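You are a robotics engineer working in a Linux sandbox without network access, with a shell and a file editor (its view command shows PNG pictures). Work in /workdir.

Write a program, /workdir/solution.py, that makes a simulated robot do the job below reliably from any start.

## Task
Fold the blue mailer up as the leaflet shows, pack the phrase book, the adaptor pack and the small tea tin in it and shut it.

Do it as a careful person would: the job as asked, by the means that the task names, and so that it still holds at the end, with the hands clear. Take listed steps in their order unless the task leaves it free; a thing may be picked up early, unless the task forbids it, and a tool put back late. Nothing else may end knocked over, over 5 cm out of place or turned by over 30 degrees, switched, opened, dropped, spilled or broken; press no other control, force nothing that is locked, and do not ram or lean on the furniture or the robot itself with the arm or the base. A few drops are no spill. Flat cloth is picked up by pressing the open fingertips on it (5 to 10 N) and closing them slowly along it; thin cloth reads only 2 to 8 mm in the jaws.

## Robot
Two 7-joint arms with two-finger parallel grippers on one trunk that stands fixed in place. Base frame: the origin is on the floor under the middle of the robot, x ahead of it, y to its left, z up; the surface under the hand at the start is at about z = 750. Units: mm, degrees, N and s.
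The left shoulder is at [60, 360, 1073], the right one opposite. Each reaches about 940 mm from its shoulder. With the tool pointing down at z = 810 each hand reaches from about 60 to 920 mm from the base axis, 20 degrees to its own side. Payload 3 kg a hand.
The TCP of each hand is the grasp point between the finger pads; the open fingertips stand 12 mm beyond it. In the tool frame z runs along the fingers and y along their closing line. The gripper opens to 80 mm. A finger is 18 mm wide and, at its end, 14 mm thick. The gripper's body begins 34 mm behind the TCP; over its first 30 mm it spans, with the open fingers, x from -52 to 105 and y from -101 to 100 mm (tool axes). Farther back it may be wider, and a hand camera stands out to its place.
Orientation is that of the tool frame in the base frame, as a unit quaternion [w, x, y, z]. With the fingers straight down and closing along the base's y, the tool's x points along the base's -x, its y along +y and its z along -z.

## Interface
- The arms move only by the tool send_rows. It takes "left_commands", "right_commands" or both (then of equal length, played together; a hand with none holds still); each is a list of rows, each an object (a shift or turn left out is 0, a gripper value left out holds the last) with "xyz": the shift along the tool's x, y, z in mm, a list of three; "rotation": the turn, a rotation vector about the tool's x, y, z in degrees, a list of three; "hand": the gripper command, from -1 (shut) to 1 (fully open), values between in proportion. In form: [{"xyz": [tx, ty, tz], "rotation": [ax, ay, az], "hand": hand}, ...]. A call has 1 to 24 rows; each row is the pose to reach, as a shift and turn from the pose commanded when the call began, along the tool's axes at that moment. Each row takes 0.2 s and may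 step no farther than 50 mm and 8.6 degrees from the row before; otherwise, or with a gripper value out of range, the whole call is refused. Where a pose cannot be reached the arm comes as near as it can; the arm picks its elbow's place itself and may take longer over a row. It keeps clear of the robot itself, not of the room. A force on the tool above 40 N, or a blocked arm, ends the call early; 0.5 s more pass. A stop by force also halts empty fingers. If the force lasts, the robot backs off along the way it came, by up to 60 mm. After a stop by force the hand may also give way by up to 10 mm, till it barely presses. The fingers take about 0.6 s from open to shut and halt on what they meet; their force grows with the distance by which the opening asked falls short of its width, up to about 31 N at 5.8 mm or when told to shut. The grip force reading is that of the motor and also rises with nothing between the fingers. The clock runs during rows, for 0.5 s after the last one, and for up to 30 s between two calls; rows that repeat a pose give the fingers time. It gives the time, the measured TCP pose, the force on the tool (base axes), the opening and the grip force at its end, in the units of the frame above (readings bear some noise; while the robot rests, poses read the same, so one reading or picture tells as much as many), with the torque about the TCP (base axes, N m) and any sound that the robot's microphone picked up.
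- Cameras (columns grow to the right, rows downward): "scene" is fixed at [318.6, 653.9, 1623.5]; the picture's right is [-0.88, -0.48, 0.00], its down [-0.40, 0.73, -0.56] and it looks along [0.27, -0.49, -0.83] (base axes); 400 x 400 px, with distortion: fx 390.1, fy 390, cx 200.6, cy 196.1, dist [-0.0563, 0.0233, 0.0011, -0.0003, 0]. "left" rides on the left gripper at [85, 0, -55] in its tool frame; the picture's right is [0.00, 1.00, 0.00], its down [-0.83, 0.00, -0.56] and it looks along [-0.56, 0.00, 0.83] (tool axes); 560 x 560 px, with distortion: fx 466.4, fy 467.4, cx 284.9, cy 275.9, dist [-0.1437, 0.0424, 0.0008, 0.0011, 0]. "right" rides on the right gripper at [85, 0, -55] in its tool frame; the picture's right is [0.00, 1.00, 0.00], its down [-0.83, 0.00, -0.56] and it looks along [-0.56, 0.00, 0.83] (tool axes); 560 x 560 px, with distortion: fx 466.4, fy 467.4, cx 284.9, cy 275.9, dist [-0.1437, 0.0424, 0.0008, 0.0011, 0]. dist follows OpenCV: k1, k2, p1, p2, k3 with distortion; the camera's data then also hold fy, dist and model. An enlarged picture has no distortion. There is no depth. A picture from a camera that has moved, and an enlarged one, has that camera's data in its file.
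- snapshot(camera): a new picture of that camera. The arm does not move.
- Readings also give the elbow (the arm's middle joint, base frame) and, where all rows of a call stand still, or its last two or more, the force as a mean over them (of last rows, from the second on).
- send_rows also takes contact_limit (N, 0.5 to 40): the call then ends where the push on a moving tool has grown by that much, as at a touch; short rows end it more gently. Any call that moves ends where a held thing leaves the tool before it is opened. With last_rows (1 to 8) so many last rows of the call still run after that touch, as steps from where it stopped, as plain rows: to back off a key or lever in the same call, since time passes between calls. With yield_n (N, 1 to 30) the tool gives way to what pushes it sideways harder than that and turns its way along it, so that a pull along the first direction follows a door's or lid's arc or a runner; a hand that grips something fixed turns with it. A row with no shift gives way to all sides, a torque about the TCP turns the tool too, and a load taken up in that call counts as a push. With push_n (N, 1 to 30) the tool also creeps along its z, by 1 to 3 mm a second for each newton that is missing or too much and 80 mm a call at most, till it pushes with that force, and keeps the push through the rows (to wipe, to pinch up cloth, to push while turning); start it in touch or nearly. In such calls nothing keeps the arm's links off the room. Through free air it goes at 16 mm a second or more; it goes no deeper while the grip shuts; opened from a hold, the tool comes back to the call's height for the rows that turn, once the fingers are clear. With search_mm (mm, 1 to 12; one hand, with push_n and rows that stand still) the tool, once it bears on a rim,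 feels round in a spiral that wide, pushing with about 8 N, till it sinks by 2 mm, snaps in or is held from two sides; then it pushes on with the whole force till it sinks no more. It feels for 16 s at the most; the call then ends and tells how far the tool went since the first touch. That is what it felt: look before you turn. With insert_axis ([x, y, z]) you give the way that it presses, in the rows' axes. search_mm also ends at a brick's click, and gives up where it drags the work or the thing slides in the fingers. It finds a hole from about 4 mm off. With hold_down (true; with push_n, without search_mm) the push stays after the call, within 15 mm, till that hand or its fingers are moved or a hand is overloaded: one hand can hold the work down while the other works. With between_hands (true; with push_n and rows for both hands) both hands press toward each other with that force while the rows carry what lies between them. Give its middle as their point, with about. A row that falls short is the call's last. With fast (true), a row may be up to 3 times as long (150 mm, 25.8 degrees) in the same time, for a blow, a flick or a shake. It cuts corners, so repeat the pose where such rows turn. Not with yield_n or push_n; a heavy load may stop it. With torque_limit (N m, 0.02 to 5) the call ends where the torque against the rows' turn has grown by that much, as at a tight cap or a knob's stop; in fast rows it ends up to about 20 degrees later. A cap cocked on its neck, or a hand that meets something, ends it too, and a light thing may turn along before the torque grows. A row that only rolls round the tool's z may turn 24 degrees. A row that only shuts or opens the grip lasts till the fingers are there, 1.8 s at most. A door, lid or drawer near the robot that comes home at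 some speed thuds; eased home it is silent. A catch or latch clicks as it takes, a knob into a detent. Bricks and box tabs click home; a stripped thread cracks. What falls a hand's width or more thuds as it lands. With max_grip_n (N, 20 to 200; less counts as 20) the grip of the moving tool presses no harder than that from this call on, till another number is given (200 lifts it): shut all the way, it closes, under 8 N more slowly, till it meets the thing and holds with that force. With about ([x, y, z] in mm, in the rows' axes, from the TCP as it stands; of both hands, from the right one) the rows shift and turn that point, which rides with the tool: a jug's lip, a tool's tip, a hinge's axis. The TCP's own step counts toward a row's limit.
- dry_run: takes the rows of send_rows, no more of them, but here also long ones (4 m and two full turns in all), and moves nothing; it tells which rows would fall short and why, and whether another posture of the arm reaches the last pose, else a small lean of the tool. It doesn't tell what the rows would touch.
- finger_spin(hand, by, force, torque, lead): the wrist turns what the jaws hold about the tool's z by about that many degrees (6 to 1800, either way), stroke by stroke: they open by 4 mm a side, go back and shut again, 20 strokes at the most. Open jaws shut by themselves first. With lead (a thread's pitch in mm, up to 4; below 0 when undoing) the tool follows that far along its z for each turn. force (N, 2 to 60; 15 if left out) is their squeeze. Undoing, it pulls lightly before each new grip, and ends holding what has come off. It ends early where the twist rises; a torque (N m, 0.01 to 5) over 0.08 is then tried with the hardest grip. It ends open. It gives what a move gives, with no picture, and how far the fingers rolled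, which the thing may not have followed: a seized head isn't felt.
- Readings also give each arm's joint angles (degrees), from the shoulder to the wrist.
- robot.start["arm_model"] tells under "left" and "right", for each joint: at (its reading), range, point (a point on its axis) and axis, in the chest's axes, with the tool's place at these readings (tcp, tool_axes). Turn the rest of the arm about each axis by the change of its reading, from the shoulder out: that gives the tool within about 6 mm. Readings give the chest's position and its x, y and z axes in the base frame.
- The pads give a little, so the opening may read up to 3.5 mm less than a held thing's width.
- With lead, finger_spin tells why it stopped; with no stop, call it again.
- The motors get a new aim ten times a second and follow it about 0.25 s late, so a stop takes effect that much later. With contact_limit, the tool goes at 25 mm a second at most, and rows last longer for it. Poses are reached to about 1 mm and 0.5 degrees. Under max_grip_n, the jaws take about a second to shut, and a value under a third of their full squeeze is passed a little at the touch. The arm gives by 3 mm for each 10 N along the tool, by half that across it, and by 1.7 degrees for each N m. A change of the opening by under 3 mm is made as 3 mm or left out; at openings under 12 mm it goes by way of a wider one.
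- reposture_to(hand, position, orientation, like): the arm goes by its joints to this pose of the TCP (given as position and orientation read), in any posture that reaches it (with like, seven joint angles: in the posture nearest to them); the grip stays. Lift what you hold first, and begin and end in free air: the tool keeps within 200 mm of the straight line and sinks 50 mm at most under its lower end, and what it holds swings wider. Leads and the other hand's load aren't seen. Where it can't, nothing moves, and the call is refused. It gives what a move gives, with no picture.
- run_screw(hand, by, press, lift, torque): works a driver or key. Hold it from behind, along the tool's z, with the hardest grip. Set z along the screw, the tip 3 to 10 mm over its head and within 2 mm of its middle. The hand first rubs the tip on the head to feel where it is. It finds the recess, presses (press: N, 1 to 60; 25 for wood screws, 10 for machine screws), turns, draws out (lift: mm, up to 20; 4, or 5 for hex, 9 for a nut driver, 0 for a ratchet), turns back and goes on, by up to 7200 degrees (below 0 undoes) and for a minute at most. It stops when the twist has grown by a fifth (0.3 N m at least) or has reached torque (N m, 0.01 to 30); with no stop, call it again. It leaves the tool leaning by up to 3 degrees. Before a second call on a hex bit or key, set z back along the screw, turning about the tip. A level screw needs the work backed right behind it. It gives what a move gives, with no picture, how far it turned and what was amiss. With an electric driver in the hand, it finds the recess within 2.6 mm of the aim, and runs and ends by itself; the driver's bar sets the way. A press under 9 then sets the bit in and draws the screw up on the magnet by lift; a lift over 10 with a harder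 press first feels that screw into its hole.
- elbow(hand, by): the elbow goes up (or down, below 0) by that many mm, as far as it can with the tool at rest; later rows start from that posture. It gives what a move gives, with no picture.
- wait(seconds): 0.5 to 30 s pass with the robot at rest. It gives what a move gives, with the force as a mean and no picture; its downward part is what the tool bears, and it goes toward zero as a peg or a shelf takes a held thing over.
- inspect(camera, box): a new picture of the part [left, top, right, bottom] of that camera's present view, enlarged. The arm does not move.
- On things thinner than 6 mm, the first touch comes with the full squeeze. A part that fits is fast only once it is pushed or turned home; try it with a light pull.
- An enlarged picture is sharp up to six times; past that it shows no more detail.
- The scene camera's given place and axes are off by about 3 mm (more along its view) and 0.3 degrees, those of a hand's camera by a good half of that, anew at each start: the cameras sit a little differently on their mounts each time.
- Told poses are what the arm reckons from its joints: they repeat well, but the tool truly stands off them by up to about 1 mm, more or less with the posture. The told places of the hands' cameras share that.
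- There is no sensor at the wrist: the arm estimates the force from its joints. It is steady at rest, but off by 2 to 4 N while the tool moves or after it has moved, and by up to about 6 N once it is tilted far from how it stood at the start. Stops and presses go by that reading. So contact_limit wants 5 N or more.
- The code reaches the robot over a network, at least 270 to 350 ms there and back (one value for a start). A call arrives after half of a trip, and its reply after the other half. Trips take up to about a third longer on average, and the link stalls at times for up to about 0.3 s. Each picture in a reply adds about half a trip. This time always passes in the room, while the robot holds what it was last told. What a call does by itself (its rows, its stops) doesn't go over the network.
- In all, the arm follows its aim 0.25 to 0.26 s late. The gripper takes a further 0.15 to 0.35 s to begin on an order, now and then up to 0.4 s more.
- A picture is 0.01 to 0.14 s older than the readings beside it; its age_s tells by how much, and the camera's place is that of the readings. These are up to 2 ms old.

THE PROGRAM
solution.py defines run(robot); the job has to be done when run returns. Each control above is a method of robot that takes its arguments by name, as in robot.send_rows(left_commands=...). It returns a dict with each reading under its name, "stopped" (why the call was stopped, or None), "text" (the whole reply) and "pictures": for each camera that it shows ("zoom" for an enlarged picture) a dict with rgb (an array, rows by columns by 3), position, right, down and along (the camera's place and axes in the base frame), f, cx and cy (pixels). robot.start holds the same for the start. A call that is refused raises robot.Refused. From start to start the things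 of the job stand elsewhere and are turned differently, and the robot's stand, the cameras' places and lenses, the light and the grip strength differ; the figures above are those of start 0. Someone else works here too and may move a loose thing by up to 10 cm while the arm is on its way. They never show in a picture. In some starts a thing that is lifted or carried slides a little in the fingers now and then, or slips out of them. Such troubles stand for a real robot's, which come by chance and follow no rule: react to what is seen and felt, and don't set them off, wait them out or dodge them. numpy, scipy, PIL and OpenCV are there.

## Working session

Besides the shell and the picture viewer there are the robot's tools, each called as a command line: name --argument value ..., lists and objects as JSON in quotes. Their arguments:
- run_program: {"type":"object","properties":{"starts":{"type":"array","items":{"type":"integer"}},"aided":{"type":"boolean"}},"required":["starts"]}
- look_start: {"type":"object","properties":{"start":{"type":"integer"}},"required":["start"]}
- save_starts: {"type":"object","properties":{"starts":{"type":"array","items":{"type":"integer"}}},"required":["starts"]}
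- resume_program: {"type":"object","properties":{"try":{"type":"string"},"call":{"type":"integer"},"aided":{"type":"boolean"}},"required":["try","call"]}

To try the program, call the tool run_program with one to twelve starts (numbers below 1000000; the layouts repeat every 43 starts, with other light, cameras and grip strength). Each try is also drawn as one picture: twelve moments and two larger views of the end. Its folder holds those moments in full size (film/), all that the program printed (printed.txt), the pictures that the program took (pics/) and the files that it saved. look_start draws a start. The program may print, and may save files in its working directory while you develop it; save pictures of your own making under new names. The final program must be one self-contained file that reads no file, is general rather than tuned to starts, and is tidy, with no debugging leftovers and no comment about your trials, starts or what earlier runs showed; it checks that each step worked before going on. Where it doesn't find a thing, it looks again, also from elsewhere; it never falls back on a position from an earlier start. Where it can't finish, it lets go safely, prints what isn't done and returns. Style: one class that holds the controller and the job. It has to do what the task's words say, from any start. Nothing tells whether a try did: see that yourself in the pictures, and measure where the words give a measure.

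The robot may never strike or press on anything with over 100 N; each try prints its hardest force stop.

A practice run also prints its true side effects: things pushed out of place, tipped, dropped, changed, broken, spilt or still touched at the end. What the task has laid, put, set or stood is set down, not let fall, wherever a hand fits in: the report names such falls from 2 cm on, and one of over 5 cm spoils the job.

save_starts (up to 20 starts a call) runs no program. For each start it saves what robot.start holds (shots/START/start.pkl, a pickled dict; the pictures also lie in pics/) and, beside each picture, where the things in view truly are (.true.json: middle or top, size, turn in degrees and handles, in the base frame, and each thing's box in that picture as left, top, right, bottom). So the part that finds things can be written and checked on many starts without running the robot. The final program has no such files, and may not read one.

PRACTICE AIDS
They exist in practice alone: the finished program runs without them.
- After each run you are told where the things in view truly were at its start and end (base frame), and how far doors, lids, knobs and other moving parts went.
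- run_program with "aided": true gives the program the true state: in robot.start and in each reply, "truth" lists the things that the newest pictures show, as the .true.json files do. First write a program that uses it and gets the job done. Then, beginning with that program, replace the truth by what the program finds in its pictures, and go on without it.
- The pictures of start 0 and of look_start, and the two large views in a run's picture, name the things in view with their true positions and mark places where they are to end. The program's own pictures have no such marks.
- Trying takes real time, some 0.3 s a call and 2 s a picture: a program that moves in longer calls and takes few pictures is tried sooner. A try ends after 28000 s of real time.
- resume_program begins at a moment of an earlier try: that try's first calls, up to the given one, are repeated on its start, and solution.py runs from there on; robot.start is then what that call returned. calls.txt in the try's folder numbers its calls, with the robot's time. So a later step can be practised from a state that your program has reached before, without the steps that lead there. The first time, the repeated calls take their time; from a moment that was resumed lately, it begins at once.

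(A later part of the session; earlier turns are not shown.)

```bash
cd /workdir; cat src/c_vision.py src/d_look.py
```

```text
    # ------------------------------------------------------------------ seeing the mailer

    @staticmethod
    def frames(state):
        """Axes and origins that carry each panel from the flat blank into the base frame."""
        placed = {'floor': (rotation(Z * state['yaw']), vec(state['x'], state['y'], TABLE))}
        for name in JOINTS:
            panel = PANELS[name]
            R, t = placed[panel.parent]
            if state[name]:
                hinge, bend = panel.hinge + HALF * Z, rotation(panel.axis * state[name])
                R, t = R @ bend, R @ (hinge - bend @ hinge) + t
            placed[name] = R, t
        return [np.array(column) for column in zip(*placed.values())]

    @staticmethod
    def camera(view, state):
        """Place and axes of a view, with what is known of the camera's seat on its mount."""
        error = vec(*(state[key] for key in MOUNT[view.hand]))
        return view.origin + view.axes @ error[:3], view.axes @ rotation(error[3:])

    def project(self, view, state, points):
        origin, axes = self.camera(view, state)
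        local = (points - origin) @ axes
        return FOCAL * local[..., :2] / np.maximum(local[..., 2:], 1) + (PIXELS - 1) / 2

    @staticmethod
    def rays(axes, pixels):
        flat = (pixels - (PIXELS - 1) / 2) / FOCAL
        rays = np.concatenate([flat, np.ones_like(flat[..., :1])], axis=-1) @ axes.T
        return rays / np.linalg.norm(rays, axis=-1, keepdims=True)

    @staticmethod
    def sample(image, pixels):
        pixels = pixels.astype(np.float32)
        return cv2.remap(image, pixels[..., 0], pixels[..., 1], cv2.INTER_LINEAR)

    def robot_shapes(self, viewer):
        """Capsules round the parts of the robot that a hand's camera may see."""
        for hand in SIDES:
            p, R, width = self.measured(hand)
            parts = [((0, s * (width / 2 + 7), 5), (0, s * (width / 2 + 14), -34), 16) for s in (-1, 1)]
            if hand != viewer:
                parts += [((0, -78, -58), (0, 78, -58), 34), ((0, -75, -90), (0, 75, -90), 36),
                          ((-35, 0, -62), (92, 0, -62), 28), ((0, 0, -110), (0, 0, -230), 62)]
                yield p - 220 * R[:, 2], vec(*self.reading[f'{hand}_elbow']), 110
            for a, b, radius in parts:
                yield p + R @ vec(*a), p + R @ vec(*b), radius

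    def picture(self, hand):
        """A picture without distortion, scaled so that the table is white."""
        shot = self.robot.snapshot(camera=hand)['pictures'][hand]
        lens = np.array([[shot['f'], 0, shot['cx']], [0, shot['fy'], shot['cy']], [0, 0, 1]])
        pinhole = np.array([[FOCAL, 0, (PIXELS - 1) / 2], [0, FOCAL, (PIXELS - 1) / 2], [0, 0, 1]])
        maps = cv2.initUndistortRectifyMap(lens, vec(*shot['dist']), None, pinhole, (PIXELS, PIXELS),
                                           cv2.CV_32FC1)
        rgb = cv2.remap(np.float32(shot['rgb']), *maps, cv2.INTER_LINEAR)
        known = cv2.remap(np.ones(shot['rgb'].shape[:2], np.float32), *maps, cv2.INTER_LINEAR) > 0.99

        origin = vec(*shot['position'])
        axes = np.column_stack([shot['right'], shot['down'], shot['along']])
        small = PIXELS // COARSE
        rays = self.rays(axes, np.dstack(np.mgrid[:small, :small][::-1]) * COARSE + (COARSE - 1) / 2)
        hidden = np.zeros((small, small), bool)
        for a, b, radius in self.robot_shapes(hand):
            for centre in np.linspace(a, b, int(np.linalg.norm(b - a) / radius * 3) + 2) - origin:
                along = np.maximum(rays @ centre, 0)
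                hidden |= centre @ centre - along ** 2 < radius ** 2
        known &= ~hidden.repeat(COARSE, axis=0).repeat(COARSE, axis=1)

        red = rgb[..., 0][known]
        rgb /= np.median(rgb[known][red >= np.percentile(red, 70)], axis=0)
        smooth = cv2.GaussianBlur(rgb, (0, 0), 0.6)
        tint = (smooth[..., 2] - smooth[..., 0]) / (smooth[..., 2] + smooth[..., 0] + 0.12)
        blue = np.clip((tint - 0.08) / 0.22, 0, 1)
        vote = np.where(known, np.maximum(2 * blue - 1, -np.clip(smooth[..., 0] / 0.3, 0, 1)), 0)
        evidence = cv2.resize(np.float32(vote), (small, small), interpolation=cv2.INTER_AREA)
        return View(hand, origin, axes, rgb, blue, np.float32(known), evidence)

    def silhouette(self, view, state, frames):
        corners = np.concatenate([c @ R.T + t for c, R, t in zip(CORNERS, *frames)])
        pixels = (self.project(view, state, corners) - (COARSE - 1) / 2) / COARSE
        pixels = np.int32(np.round(np.clip(pixels, -500, 500) * 16))
        mask, first = np.zeros(view.evidence.shape, np.uint8), 0
        for panel in CORNERS:
            cv2.fillConvexPoly(mask, pixels[first:first + len(panel)], 1, shift=4)
            first += len(panel)
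        return mask

    def overlap(self, views, state):
        frames = self.frames(state)
        return sum(float(view.evidence[self.silhouette(view, state, frames) > 0].sum()) for view in views)

    def search(self, views, start, spread):
        """The state within the spread whose silhouette covers the most blue and the least else."""
        def merit(state):
            strayed = sum(((state[key] - start[key]) / width) ** 2 for key, width in spread.items())
            return self.overlap(views, state) - 25 * strayed

        moves = [{key: width} for key, width in spread.items()]
        moves += [{key: width / 2, PANELS[key].parent: -width / 4} for key, width in spread.items()
                  if key in JOINTS and PANELS[key].parent in spread and width > 10]
        best = start
        for scale, count in ((1, 17), (0.5, 9), (0.25, 7), (0.12, 7)):
            for move in moves:
                best = max(({**best, **{key: best[key] + f * by for key, by in move.items()}}
                            for f in np.linspace(-scale, scale, count)), key=merit)
        return best

    @staticmethod
    def depth(frames, origin, rays):
        """How far each ray goes before it meets a panel."""
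        nearest = np.full(len(rays), np.inf)
        for bounds, R, t in zip(BOUNDS, *frames):
            start, along = (origin - t) @ R, rays @ R
            reach = (HALF - start[2]) / np.where(abs(along[:, 2]) < 1e-6, 1e-6, along[:, 2])
            flat = start[:2] + along[:, :2] * reach[:, None]
            hit = (reach > 0) & (flat @ bounds[:, :2].T + bounds[:, 2] < 0).all(axis=1)
            nearest = np.where(hit, np.minimum(nearest, reach), nearest)
        return nearest

    def match_edges(self, view, state, reach):
        """Pair the rim points that should show as the end of the blue with such ends in the picture."""
        frames = self.frames(state)
        origin, axes = self.camera(view, state)
        R, t = frames[0][RIM_PANEL], frames[1][RIM_PANEL]
        normal, out = R[:, :, 2], np.einsum('nij,nj->ni', R, RIM_OUT)
        sight = np.einsum('nij,nj->ni', R, RIM_POINT) + t - origin
        distance = np.linalg.norm(sight, axis=1)
        facing = -(sight * normal).sum(axis=1) / distance
        local = RIM_POINT + np.outer(np.sign(facing), HALF * Z)
        points = np.einsum('nij,nj->ni', R, local) + t

        pixel = self.project(view, state, points)
        along = self.project(view, state, points + np.cross(normal, out)) - pixel
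        across = along[:, ::-1] * (1, -1) / (np.linalg.norm(along, axis=1, keepdims=True) + 1e-9)
        outward = ((self.project(view, state, points + out) - pixel) * across).sum(axis=1)
        across *= np.sign(outward)[:, None]
        cut_face = self.project(view, state, points - normal * np.sign(facing)[:, None] * CARD) - pixel
        shows_cut = RIM_CUT & ((cut_face * across).sum(axis=1) > 1.8)
        alone = np.isinf(self.depth(frames, origin, self.rays(axes, pixel + 5 * across)))
        in_sight = self.depth(frames, origin, self.rays(axes, pixel)) > distance - 8

        offsets = np.arange(-reach - 1.5, reach + 1.6, 0.5)
        lines = pixel[:, None] + across[:, None] * offsets[:, None]
        usable = (in_sight & (alone | shows_cut) & (abs(outward) > 0.15)
                  & (self.sample(view.known, lines).min(axis=1) > 0.9))
        blue = self.sample(view.blue, lines)
        drop, offsets = blue[:, :-6] - blue[:, 6:], offsets[3:-3]
        peak = offsets[np.argmax(drop * np.exp(-0.5 * (offsets / reach) ** 2), axis=1)]
        weight = np.clip(drop, 0, 1) ** 2 * (abs(offsets - peak[:, None]) <= 2.5)
        offset = weight @ offsets / (weight.sum(axis=1) + 1e-9)
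        found = usable & (weight.max(axis=1) > 0.2)
        return dict(panel=RIM_PANEL[found], local=local[found], across=across[found],
                    goal=(pixel + across * offset[:, None])[found], usable=usable,
                    close=found & (abs(offset) < 1.8), alone=alone)

    def refine(self, views, start, prior, sigma):
        """Fit the model's edges to the pictures; also tell what share of its outline was found."""
        def misses(state):
            R, t = self.frames(state)
            return np.concatenate([
                ((self.project(view, state, np.einsum('nij,nj->ni', R[m['panel']], m['local'])
                               + t[m['panel']]) - m['goal']) * m['across']).sum(axis=1)
                for view, m in zip(views, matches)])

        state, stiffness = dict(start), 1 / vec(*sigma.values()) ** 2
        for reach in (9, 7, 5, 4, 3, 3):
            matches = [self.match_edges(view, state, reach) for view in views]
            miss = misses(state)
            slope = np.column_stack([(misses({**state, key: state[key] + 0.05}) - miss) / 0.05
                                     for key in sigma])
            strayed, change = vec(*(state[key] - prior[key] for key in sigma)), np.zeros(len(sigma))
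            for _ in range(4):
                weighted = slope.T / (1 + ((miss + slope @ change) / (0.3 * reach)) ** 2) / 4
                change = -np.linalg.solve(weighted @ slope + np.diag(stiffness),
                                          weighted @ miss + stiffness * strayed)
            state.update({key: state[key] + by for key, by in zip(sigma, change)})
        found = sum((m['close'] & m['alone']).sum() for m in matches)
        return state, found / max(sum((m['usable'] & m['alone']).sum() for m in matches), 60)

    def fit(self, views, start, shift=8, unsure=()):
        """The state that explains the pictures best, near a guess, and the share of outline found."""
        spread = {'x': shift, 'y': shift, 'yaw': shift / 3, **{key: 90 for key in JOINTS if key in unsure}}
        sigma = {'x': 10, 'y': 10, 'yaw': 5, **{key: 25 if key in unsure else 3 for key in JOINTS
                                                if key in unsure or start[key]}}
        for view in views:
            sigma.update(zip(MOUNT[view.hand], self.mount_doubt * vec(1, 1, 1, 0.1, 0.1, 0.1)))
        rough = self.search(views, start, spread)
        prior = {**start, 'x': rough['x'], 'y': rough['y'], 'yaw': rough['yaw']}
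        return max((self.refine(views, guess, prior, sigma) for guess in (start, rough)),
                   key=lambda result: result[1])

    def refit(self, views):
        """Fit the mailer where the largest blue patch lies, turned any way."""
        view = max(views, key=lambda v: (v.evidence > 0).sum())
        count, _, stats, centres = cv2.connectedComponentsWithStats(np.uint8(view.evidence > 0))
        if count < 2:
            return self.state, 0
        origin, axes = self.camera(view, self.state)
        ray = self.rays(axes, centres[1 + np.argmax(stats[1:, cv2.CC_STAT_AREA])] * COARSE)
        x, y, _ = origin + ray * (TABLE - origin[2]) / min(ray[2], -0.2)
        guesses = [self.search(views, {**self.state, 'x': x, 'y': y, 'yaw': self.state['yaw'] + turn},
                               {'x': 160, 'y': 160, 'yaw': 30}) for turn in range(-180, 180, 30)]
        guesses.sort(key=lambda state: -self.overlap(views, state))
        return max((self.fit(views, guess, 20, self.unsure) for guess in guesses[:2]),
                   key=lambda result: result[1])

    def expect(self, angles):
        """Note how the creases should now stand; the next look checks them."""
        self.state.update(angles)
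        self.unsure |= set(angles)

    def adopt(self, state):
        self.state.update({key: state[key] for key in ['x', 'y', *JOINTS]},
                          yaw=(state['yaw'] + 225) % 360 - 225)
        self.unsure = set()

    @staticmethod
    def viewpoint(target, camera, lean=0, distance=390):
        """The pose from which a hand's camera looks at a point of the base frame."""
        R = aim(camera, lean)
        sight = R @ vec(-sin(CAMERA_TILT), 0, cos(CAMERA_TILT))
        return Pose(target - distance * sight - R @ CAMERA_PLACE, R, 80)

    def overhead(self, hand, x, y, distance=460):
        self.hover(hand, self.viewpoint(vec(x, y, TABLE), 180, -CAMERA_TILT, distance))
        return self.picture(hand)

    def park(self, hand):
        """Take a hand aside, out of the other one's way."""
        self.let_go(hand)
        self.hover(hand, Pose(vec(430, WORK_Y - 400 * SIDES[hand], TABLE + 270), aim(-90 * SIDES[hand]), 80))

    def look(self, *hands, focus=(0, 20, 0)):
        """Bring the model up to date from the hands' own sides; search anew where it doesn't fit."""
        for distance in (390, 420, 450):
            target = self.at(focus, np.eye(3), TCP).p
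            self.move_both({hand: [self.viewpoint(target, -90 * SIDES[hand], 0, distance)] for hand in hands})
            for hand in hands:
                self.settle(hand)
            views = [self.picture(hand) for hand in hands]
            fits = [self.fit(views, self.state, unsure=self.unsure)]
            if fits[0][1] < 0.75:
                fits += [self.refit(views), self.fit(views, fits[0][0], 20, self.loose_joints())]
            state, share = max(fits, key=lambda result: result[1])
            moved = np.hypot(state['x'] - self.state['x'], state['y'] - self.state['y'])
            if share > 0.55:
                self.adopt(state)
                if moved < 50:
                    return
        raise RuntimeError('the mailer does not show as expected')

    def loose_joints(self):
        fixed = {f'{side} {part}' for side in self.locked for part in ('wall', 'inner', 'front ear', 'back ear')}
        return {key for key in JOINTS if (self.state[key] or key in self.unsure)
                and key not in fixed and not key.endswith('top')}

    def find_blank(self):
        """Look down on the table till the flat blank is found; give that picture."""
        spots = [(self.state['x'], self.state['y'])] if self.state['x'] else []
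        for spot in spots + [(500, 130), (500, 350), (520, -60), (680, 130)]:
            view = self.overhead('left', *spot)
            state, share = self.refit([view])
            if share > 0.7:
                self.adopt(state)
                return view
        raise RuntimeError('no flat blue mailer is in sight')

    def top_view(self, view, image, centre, half, z, scale=1.0):
        """An image of the view laid on a level plane; rows run along the base's x, columns along y."""
        steps = np.arange(-half * scale, half * scale + 1) / scale
        x, y = np.meshgrid(centre[0] + steps, centre[1] + steps, indexing='ij')
        return self.sample(image, self.project(view, self.state, np.dstack([x, y, np.full_like(x, z)])))

    def choose_work_place(self):
        """Find the table's edge and the first obstacle behind the blank; the work goes between them."""
        middle, half = np.clip(self.state['x'], 450, 620), 320
        view = self.overhead('left', middle, WORK_Y, 480)
        blank = self.silhouette(view, self.state, self.frames(self.state))
        blank = cv2.dilate(blank, np.ones((7, 7), np.uint8)).repeat(COARSE, axis=0).repeat(COARSE, axis=1)
        light, known, blank = (self.top_view(view, np.float32(image), (middle, WORK_Y), half, TABLE)
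                               for image in (np.log(view.rgb[..., 1] + 0.05), view.known, blank))
        light = cv2.GaussianBlur(light, (0, 0), 1.2)
        known = cv2.erode(known, np.ones((13, 13), np.uint8)) > 0.9
        step = abs(np.roll(light, 3, axis=0) - np.roll(light, -3, axis=0))
        blocked = (~known | (step > 0.12) & (blank < 0.1))[:, half - 110:half + 110]
        near = middle - np.percentile(np.argmax(blocked[half::-1], axis=0), 50)
        far = middle + np.percentile(np.argmax(blocked[half:], axis=0), 25)
        self.work_x = max(near + 110, min(465, far - 290))

    def calibrate(self):
        """Find how the hand cameras sit on their mounts, from two views each of the flat blank."""
        views = []
        for hand in SIDES:
            self.park(OTHER[hand])
            target = self.at((0, 60 - 30 * SIDES[hand], 0), np.eye(3), TCP).p
            for camera, lean in ((180, -15), (-90 * SIDES[hand], 0)):
                self.hover(hand, self.viewpoint(target, camera, lean, 380))
                views.append(self.picture(hand))
        state, share = self.fit(views, self.state)
        if share < 0.85:
            raise RuntimeError('the views of the blank disagree')
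        self.state.update(state)
        self.mount_doubt = 0.4
```

```bash
cd /workdir; cat src/e_hold.py src/f_fold.py
```

```text
    # ------------------------------------------------------------------ holding the mailer

    def let_go(self, hand, anyhow=False):
        """End a hold: take the load off, open the jaws and back out along the fingers."""
        if self.holding[hand] or anyhow:
            self.holding[hand] = None
            pose = self.measured(hand)
            if pose.p[2] < TABLE + 230:
                self.move(hand, pose._replace(width=None), step=3)
                if self.reading[f'{hand}_grasp_force'] > 3:
                    self.grip(hand, min(pose.width + 22, 80))
                self.hover(hand, self.drawn_back(pose._replace(width=None), 75), step=20)

    def drag(self):
        """Slide the flat blank toward the work place under two fingertips: first aside, then round."""
        start = dict(self.state)
        shift = vec(self.work_x - start['x'], WORK_Y - start['y'])
        distance = np.linalg.norm(shift)
        shift *= min(1.15, 220 / max(distance, 1))
        turn = np.clip(-1.15 * start['yaw'], -100, 100) if distance < 45 else 0
        R = aim(120 - turn / 2 - start['yaw'], 22)

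        def pose(height):
            return self.at((0, 20, CARD + 8 * sin(22) + height), R, width=80)

        self.hover('left', pose(100), pose(10))
        self.move('left', pose(-3), step=3)
        way = []
        for f in sweep(0, 1, int(max(np.linalg.norm(shift) / 15, abs(turn) / 5)) + 2):
            self.state.update(x=start['x'] + shift[0] * f, y=start['y'] + shift[1] * f,
                              yaw=start['yaw'] + turn * f)
            way.append(pose(-3))
        self.move('left', *way, pose(40))
        self.find_blank()

    def pin(self, hand, x, y, lean, force, focus=(0, 20, 0)):
        """Hold the floor down with one fingertip, and see with the other hand that it is the floor."""
        if self.holding[hand] == ('floor', x, y):
            return
        R = aim(-90 * SIDES[hand], lean, 10)
        corner = min(((5, s * (15 + FINGER), 8) for s in (1, -1)), key=lambda point: (R @ point)[2])

        def pose(height):
            return self.at((x, y, CARD + 4 + height), R, corner, 30)

        if self.holding[hand]:
            self.move(hand, self.drawn_back(self.measured(hand), 12))
        else:
            self.move(hand, pose(110))
        self.holding[hand] = 'floor', x, y
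        self.hover(hand, pose(12), step=25)
        unloaded = self.reading[f'{hand}_wrist_force'][2]
        self.move(hand, pose(3), pose(-1), pose(-3), pose(-5), step=6)
        give = self.measured(hand).p[2] - self.target[hand].p[2]
        stiffness = np.clip((self.reading[f'{hand}_wrist_force'][2] - unloaded) / max(give, 0.1), 1.8, 3.5)
        self.move(hand, pose(give - 5 - force / stiffness), step=3)
        self.look(OTHER[hand], focus=focus)
        if np.linalg.norm(pose(0).p - self.measured(hand).p) > 15:
            raise RuntimeError('the mailer is not where the finger holds it')

    def on_front_wall(self, x, angle, lean, reach=48):
        R = rotation(X * (90 - angle)) @ aim(0 if x > 0 else 180, lean)
        return self.at(vec(x, -56.5, HALF) + reach * rising(180 - angle), R, TCP)

    def clamp(self, hand, x, lean):
        """Pinch the front wall, stand it upright and bear down on it."""
        if self.holding[hand] == ('front', x):
            return
        self.let_go(hand)
        angle = self.state['front']
        self.move(hand, self.on_front_wall(x, angle, lean, 130), width=30)
        self.reading = self.robot.elbow(hand=hand, by=300)
        self.hover(hand, self.on_front_wall(x, angle, lean, 80))
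        self.holding[hand] = 'front', x
        self.move(hand, self.on_front_wall(x, angle, lean), step=12)
        self.pinch(hand, 'front wall')
        self.state['front'] = max(angle, 88)
        upright = self.on_front_wall(x, self.state['front'], lean)
        self.move(hand, upright, self.shifted(upright, 0, 0, -4), step=2)

    def hold_back_wall(self):
        """Pinch the flat right ear of the back wall, stand the wall upright and bear down."""
        if self.holding['right'] == 'back':
            return
        self.let_go('right')
        angle = self.state['back']
        tilt = min(90 - angle, 15)

        def pose(angle, tilt, shift=(0, 0, 0), width=None):
            return self.at(vec(128, 56.5, HALF) + 30 * rising(angle) + shift,
                           rotation(-X * tilt) @ aim(0, 25), TCP, width)

        self.hover('right', pose(angle, 0, (60, -60, 110), 50), pose(angle, 0, (45, -12, 20)))
        self.holding['right'] = 'back'
        self.move('right', pose(angle, 0, (0, -12, 0)), pose(angle, tilt, width=20), step=15)
        self.pinch('right', 'back ear')
        self.move('right', pose((angle + 90) / 2, tilt / 2, (0, 0, -1)), pose(90, 0, (0, 0, -2)),
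                  pose(90, 0, (0, 0, -6)), step=2.5)
        self.expect({'back': 90, 'front': 84})

    def turn_round(self):
        """Turn the mailer by its front wall till its sides face the hands."""
        self.park('left')
        self.clamp('right', 45, 5)
        start, way = dict(self.state), []
        goal = {'x': self.work_x, 'y': WORK_Y, 'yaw': -90}
        for f in (1 - cos(sweep(0, 180, 24))) / 2:
            self.state.update({key: start[key] + (goal[key] - start[key]) * f for key in goal})
            way.append(self.shifted(self.on_front_wall(45, self.state['front'], 5), 0, 0, -0.5))
        self.move('right', way[0], step=2)
        self.move('right', *way[1:])
        self.let_go('right')
        self.expect({'front': 85, 'back': 80})
        self.look('left', 'right')

    # ------------------------------------------------------------------ walls

    def point(self, panel, x, y):
        """Where a point of the flat blank is now, in the mailer's frame."""
        R, t = (part[list(PANELS).index(panel)] for part in self.frames({**self.state, 'x': 0, 'y': 0, 'yaw': 0}))
        return R @ vec(x, y, HALF) + t - TABLE * Z

    def lift_edge(self, hand, root, out, R, face, width, arc):
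        """Lift a flat flap by the friction of a finger's outer face, pressed against its edge.

        The arc lists the face's reach from the root and its height; it starts inside the edge.
        """
        def pose(reach, height):
            return self.at(root + out * reach + Z * height, R, face, width)

        def height():
            p, axes, _ = self.measured(hand)
            return (p + axes @ vec(*face))[2] - TABLE

        beside = arc[0][0] + 15
        self.hover(hand, pose(beside, 80), pose(beside, 8))
        self.move(hand, pose(beside, 2), pose(beside, -1.5), step=1.5)
        level = height() + 0.7
        asked = level
        for _ in range(3):
            self.move(hand, pose(beside - 3, asked))
            if abs(level - height()) < 0.35:
                break
            asked += level - height()
        self.move(hand, pose(arc[0][0], asked), step=3)
        self.move(hand, *(pose(reach, asked + rise) for reach, rise in arc[1:]))
        self.wait(1)
        return pose

    def lift_front(self):
        self.pin('left', -25, 12, 22, 20)
        arc = [(51 * cos(a), 51 * sin(a) + min(a / 10, 1) * 1.5) for a in np.linspace(0, 60, 16)]
        pose = self.lift_edge('right', vec(-25, -56.5, 0), -Y, aim(180, 0, 1.5), (0, 32 + FINGER, 12), 64, arc)
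        self.expect({'front': 26})
        self.move('right', pose(36, 56), pose(66, 66), pose(90, 120))
        self.look('right')

    def fold_front(self):
        """Push the lifted front wall over far enough that it springs back to nearly upright."""
        self.pin('left', -25, 12, 22, 20)
        R = aim(-90, 22)

        def pose(angle):
            contact = vec(45, -56.5, HALF) + (57 if angle < 68 else 43) * rising(180 - angle)
            contact += 1.5 * rising(270 - angle)
            pose = self.at(contact, R, (-8.5, 0, np.interp(angle, (68, 135), (9, 11))))
            room = (pose.p + pose.R @ vec(9, 0, 12))[2] - TABLE - 3
            return self.drawn_back(pose, -min(12, room)) if angle < 68 else pose

        first = min(self.state['front'] - 4, 60)
        self.hover('right', self.shifted(pose(first), 0, -40, 80), self.shifted(pose(first), 0, -15, 25), width=0)
        self.expect({'front': 78})
        self.move('right', self.shifted(pose(first), 0, -10, 0), *map(pose, np.linspace(first, 137, 24)))
        self.wait(3)
        self.move('right', *map(pose, np.linspace(130, 70, 5)), self.at((45, -120, 100), R))
        self.look('right')

    def pin_for_back(self, y):
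        if self.holding['left']:
            self.let_go('left')
            self.move('left', self.viewpoint(self.at((0, 140, 0), np.eye(3), TCP).p, 90))
        self.pin('right', 0, y, 10, 22, focus=(0, 140, 0))

    def lift_lid(self):
        """Lift the far edge of the tuck, so that the jaws can get round it."""
        self.pin_for_back(-5)
        arc = []
        for lid in np.linspace(0, 42, 20):
            back, tuck = min(lid * 0.5, 4), min(lid * 0.37, 9)
            edge = 59 * polar(back) + LID_LENGTH * polar(back + lid) + 53 * polar(back + lid + tuck)
            arc.append(edge * (1 - 5 / np.linalg.norm(edge)))
        pose = self.lift_edge('left', 56.5 * Y, Y, aim(180, 0, -1.5), (0, -FINGER, 12), 0, arc)
        self.expect({'lid': 19})
        self.move('left', *(pose(*arc[i]) for i in (16, 13, 11, 8)), pose(255, 70), pose(260, 130))
        self.look('left', focus=(0, 140, 0))

    def pull_back_wall(self):
        """Pinch the tuck and pull lid and back wall up by it, kept taut."""
        self.pin_for_back(-5)
        edge = self.point('tuck', 0, 278)

        def pose(point, slope, width=None):
            return self.at(point, aim(180, 0, 90 - slope), TCP, width)

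        def taut(angle, slope):
            return pose(vec(0, 56.5, HALF) + 168 * rising(angle) + 40 * rising(slope), slope)

        self.hover('left', pose(edge + 110 * rising(55), 45), pose(edge + 45 * rising(45), 45, 36))
        self.move('left', pose(edge + 4 * rising(135) - 14 * rising(45), 45), step=15)
        self.pinch('left', 'tuck')
        self.expect({'back': 37, 'lid': 20, 'tuck': -10})
        self.move('left', taut(14, 45), taut(30, 30), taut(45, 32), step=12)
        self.move('left', taut(55, 38), taut(65, 45), taut(75, 52), taut(87, 58), step=15)
        self.wait(2)
        self.move('left', taut(75, 52), taut(65, 48), taut(55, 45), step=20)
        self.grip('left', 24)
        self.move('left', self.drawn_back(self.target['left'], 70))
        self.look('left', focus=(0, 140, 0))

    def behind_wall(self, end, y, z):
        """Shut fingers, leaning outward, with their tip at a point outside the front or back wall."""
        return self.at((0, end * y, z), aim(90 * end, 35), (-8.5, 0, 11), 0)

    def fold_back(self):
        """Reach under the lid and push the back wall over."""
        self.pin_for_back(-33)

        def pose(angle):
            contact = vec(56.5, HALF) + 59 * polar(angle) + HALF * polar(angle - 90) - 10 * polar(max(angle, 55))
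            return self.behind_wall(1, *contact)

        first = min(self.state['back'], 70) - 2
        self.hover('left', self.behind_wall(1, 300, 150), self.behind_wall(1, 270, 35))
        self.expect({'back': 72, 'lid': -13, 'tuck': 0})
        self.move('left', self.behind_wall(1, 125, 26), pose(first), step=15)
        self.move('left', *map(pose, sweep(first, 138, 22)))
        self.wait(3)
        self.move('left', *map(pose, (125, 110, 95, 80)), self.behind_wall(1, 110, 45), step=20)
        self.move('left', self.behind_wall(1, 220, 45), self.behind_wall(1, 280, 170))
        self.let_go('right')
        self.look('left', 'right', focus=(0, 70, 0))

    def set_walls(self):
        """Squeeze front and back wall far over between the hands, so that both stay upright."""
        def pose(end, angle, shift=(0, 0)):
            return self.behind_wall(end, *(vec(56.5, HALF) + 46 * polar(angle) + HALF * polar(angle - 90) + shift))

        def both(angles):
            return {'left': [pose(1, a) for a in angles], 'right': [pose(-1, a) for a in angles]}

        self.hover('right', pose(-1, 70, (30, 70)), pose(-1, 70, (15, 0)))
        self.hover('left', self.behind_wall(1, 280, 170), self.behind_wall(1, 220, 45), pose(1, 60, (30, 0)))
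        self.expect({'front': 85, 'back': 83, 'lid': -14})
        self.move_both(both((68, 75, 82, 90, 98, 106, 114, 120, 125, 130, 134, 138, 140.5, 143, 145.5, 148)), step=12)
        self.wait(8)
        self.move_both(both((135, 120, 105, 95, 85, 70)))
        self.move_both({'left': [self.behind_wall(1, 220, 45), self.behind_wall(1, 280, 170)],
                        'right': [pose(-1, 70, (30, 10)), pose(-1, 70, (60, 100))]})
        self.look('left', 'right', focus=(0, 70, 0))

    # ------------------------------------------------------------------ ears and side walls

    def clamp_against(self, hand):
        """Let the other hand hold the box, on its own side, while this one works."""
        other = OTHER[hand]
        if self.holding[other] != ('front', 65 * SIDES[other]):
            self.let_go(other)
            self.let_go(hand)
            self.look('left', 'right')
            self.clamp(other, 65 * SIDES[other], 25 if other == 'right' else 28)
            self.look(hand)

    def fold_ear(self, hand, wall):
        """Sweep an ear round, well past square, with one finger."""
        self.clamp_against(hand)
        s, back, slope = SIDES[hand], wall == 'back', self.state[wall]
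        end = 1 if back else -1
        up, inward = vec(0, end * cos(slope), sin(slope)), vec(0, -end * sin(slope), cos(slope))

        def pose(angle, shift=(0, 0, 0)):
            along, push = s * X * cos(angle) + inward * sin(angle), inward * cos(angle) - s * X * sin(angle)
            if back:
                R = aim(-90 + s * np.interp(angle, (0, 100), (90, 0)), np.interp(angle, (0, 40, 100), (28, 22, 12)),
                        s * np.interp(angle, (0, 40, 90), (4, 0, -13)))
                width, reach = np.interp(angle, (0, 70), (60, 22)), np.interp(angle, (0, 60), (42, 38))
                finger, size = (0, -s * (width + FINGER) / 2, 8), (8, FINGER / 2, 4)
            else:
                R, width, reach, finger, size = aim(-90, 0, -s * 13), 0, 38, (0, 0, 8), (8, FINGER, 4)
            contact = vec(s * 90, end * 56.5, HALF) + 28 * up + reach * along + shift
            return self.at(contact - push * (HALF + abs(R.T @ push) @ size), R, finger, width)

        if back:
            self.hover(hand, pose(-14, (s * 70, -30, 90)), pose(-14, (s * 45, 0, 20)))
        else:
            self.hover(hand, pose(-14, (0, 0, 90)), pose(-14, (0, 0, 50)))
        self.move(hand, pose(-14), step=15)
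        self.expect({f'{hand} {wall} ear': 86})
        self.move(hand, *map(pose, sweep(-14, 141, 16)))
        self.wait(6)
        self.move(hand, *map(pose, sweep(141, 70, 5)), pose(70, (0, -10, 50)), pose(70, (s * 20, -20, 110)))
        self.look(hand)

    def lift_side(self, hand):
        """Curl the flat side up by its outer edge, so that a finger fits under it."""
        self.clamp_against(hand)
        s, arc = SIDES[hand], []
        for curl in [*np.linspace(0, 30, 9), *sweep(30, 70, 8)]:
            wall = min(curl * 0.4, 8)
            edge = 59 * polar(wall) + 7 * polar(wall + curl / 2) + 56 * polar(wall + curl)
            arc.append(edge * (1 - 4 / np.linalg.norm(edge)))
        pose = self.lift_edge(hand, s * 93 * X, s * X, aim(-90, 0, -s * 1.5), (0, s * FINGER, 12), 0, arc)
        self.state[f'{hand} top'] = 10
        self.expect({f'{hand} inner': 10})
        self.move(hand, *(pose(*arc[i]) for i in (13, 10, 7)), pose(147, 45), pose(150, 110))
        self.look(hand)

    def roll_side(self, hand):
        """Raise the outer wall, roll the inner one over the ears and press its tabs into the slots."""
        if hand == 'left':
            self.hold_back_wall()
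            self.look(hand)
        else:
            self.clamp_against(hand)
        s = SIDES[hand]

        def pose(point, tilt, tip, width):
            return self.at((s * point[0], -5, point[1]), aim(-90, 0, -s * tilt), (0, s * tip, 12), width)

        def under(wall, curl, width, reach=44):
            point = vec(93, HALF) + 59 * polar(wall) + 7 * polar(wall + curl / 2) + 56 * polar(wall + curl)
            point += HALF * polar(wall + curl - 90) - (56 - reach) * polar(max(wall + curl, 75))
            point[1] = max(point[1], 3 + (2 * FINGER + width) * sin(15))
            return pose(point, 15, width / 2 + FINGER, width)

        def astride(x, z, tilt, width):
            return pose((x, z), tilt, -width / 2, width)

        def upright(z):
            return self.at((s * 89.7, -5, z), aim(-90))

        wall = np.clip(self.state[f'{hand} wall'], 0, 39)
        curl = min(self.state[f'{hand} top'] + self.state[f'{hand} inner'], 45)
        first = under(wall, curl, 0)
        self.hover(hand, self.shifted(first, s * 25, 0, 90), self.shifted(first, s * 14, 0, 15))
        self.move(hand, self.shifted(first, s * 14, 0, 0), first, step=10)
        self.state[f'{hand} top'] = 88
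        self.expect({f'{hand} wall': 90, f'{hand} inner': 92})
        self.move(hand, *(under(a, np.interp(a, (wall, 40), (curl, 45)), 0) for a in sweep(wall, 50, 7)),
                  *(under(a, 45, 10 * i) for i, a in enumerate(sweep(50, 90, 6))))
        self.move(hand, under(90, 50, 56, 36), *(under(90, a, 62, 36) for a in (56, 64, 72, 80, 85)))
        self.move(hand, *(astride(x, 48, 15, width) for x, width in
                          ((122, 57), (117, 52), (112, 47), (107, 42), (102, 38), (99, 34))))
        self.move(hand, astride(96, 42, 15, 32), step=3)
        self.move(hand, astride(95, 30, 10, 30), astride(95, 21, 5, 26), astride(95, 21, 0, 18), upright(21), step=5)
        self.grip(hand, 0)
        self.grip(hand, 0, force=20)
        self.heard = ''
        self.move(hand, upright(9), step=1.5)
        self.move(hand, upright(20), step=3)
        self.grip(hand, 24)
        self.move(hand, upright(72))
        self.grip(hand, 0)
        self.move(hand, upright(62), upright(53), step=2)
        self.move(hand, upright(120))
        self.look(hand)
        if 'click' in self.heard and self.state[f'{hand} wall'] > 80:
            self.locked.add(hand)
            self.state.update({f'{hand} {part}': 90 for part in ('wall', 'top', 'inner', 'front ear', 'back ear')})
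```

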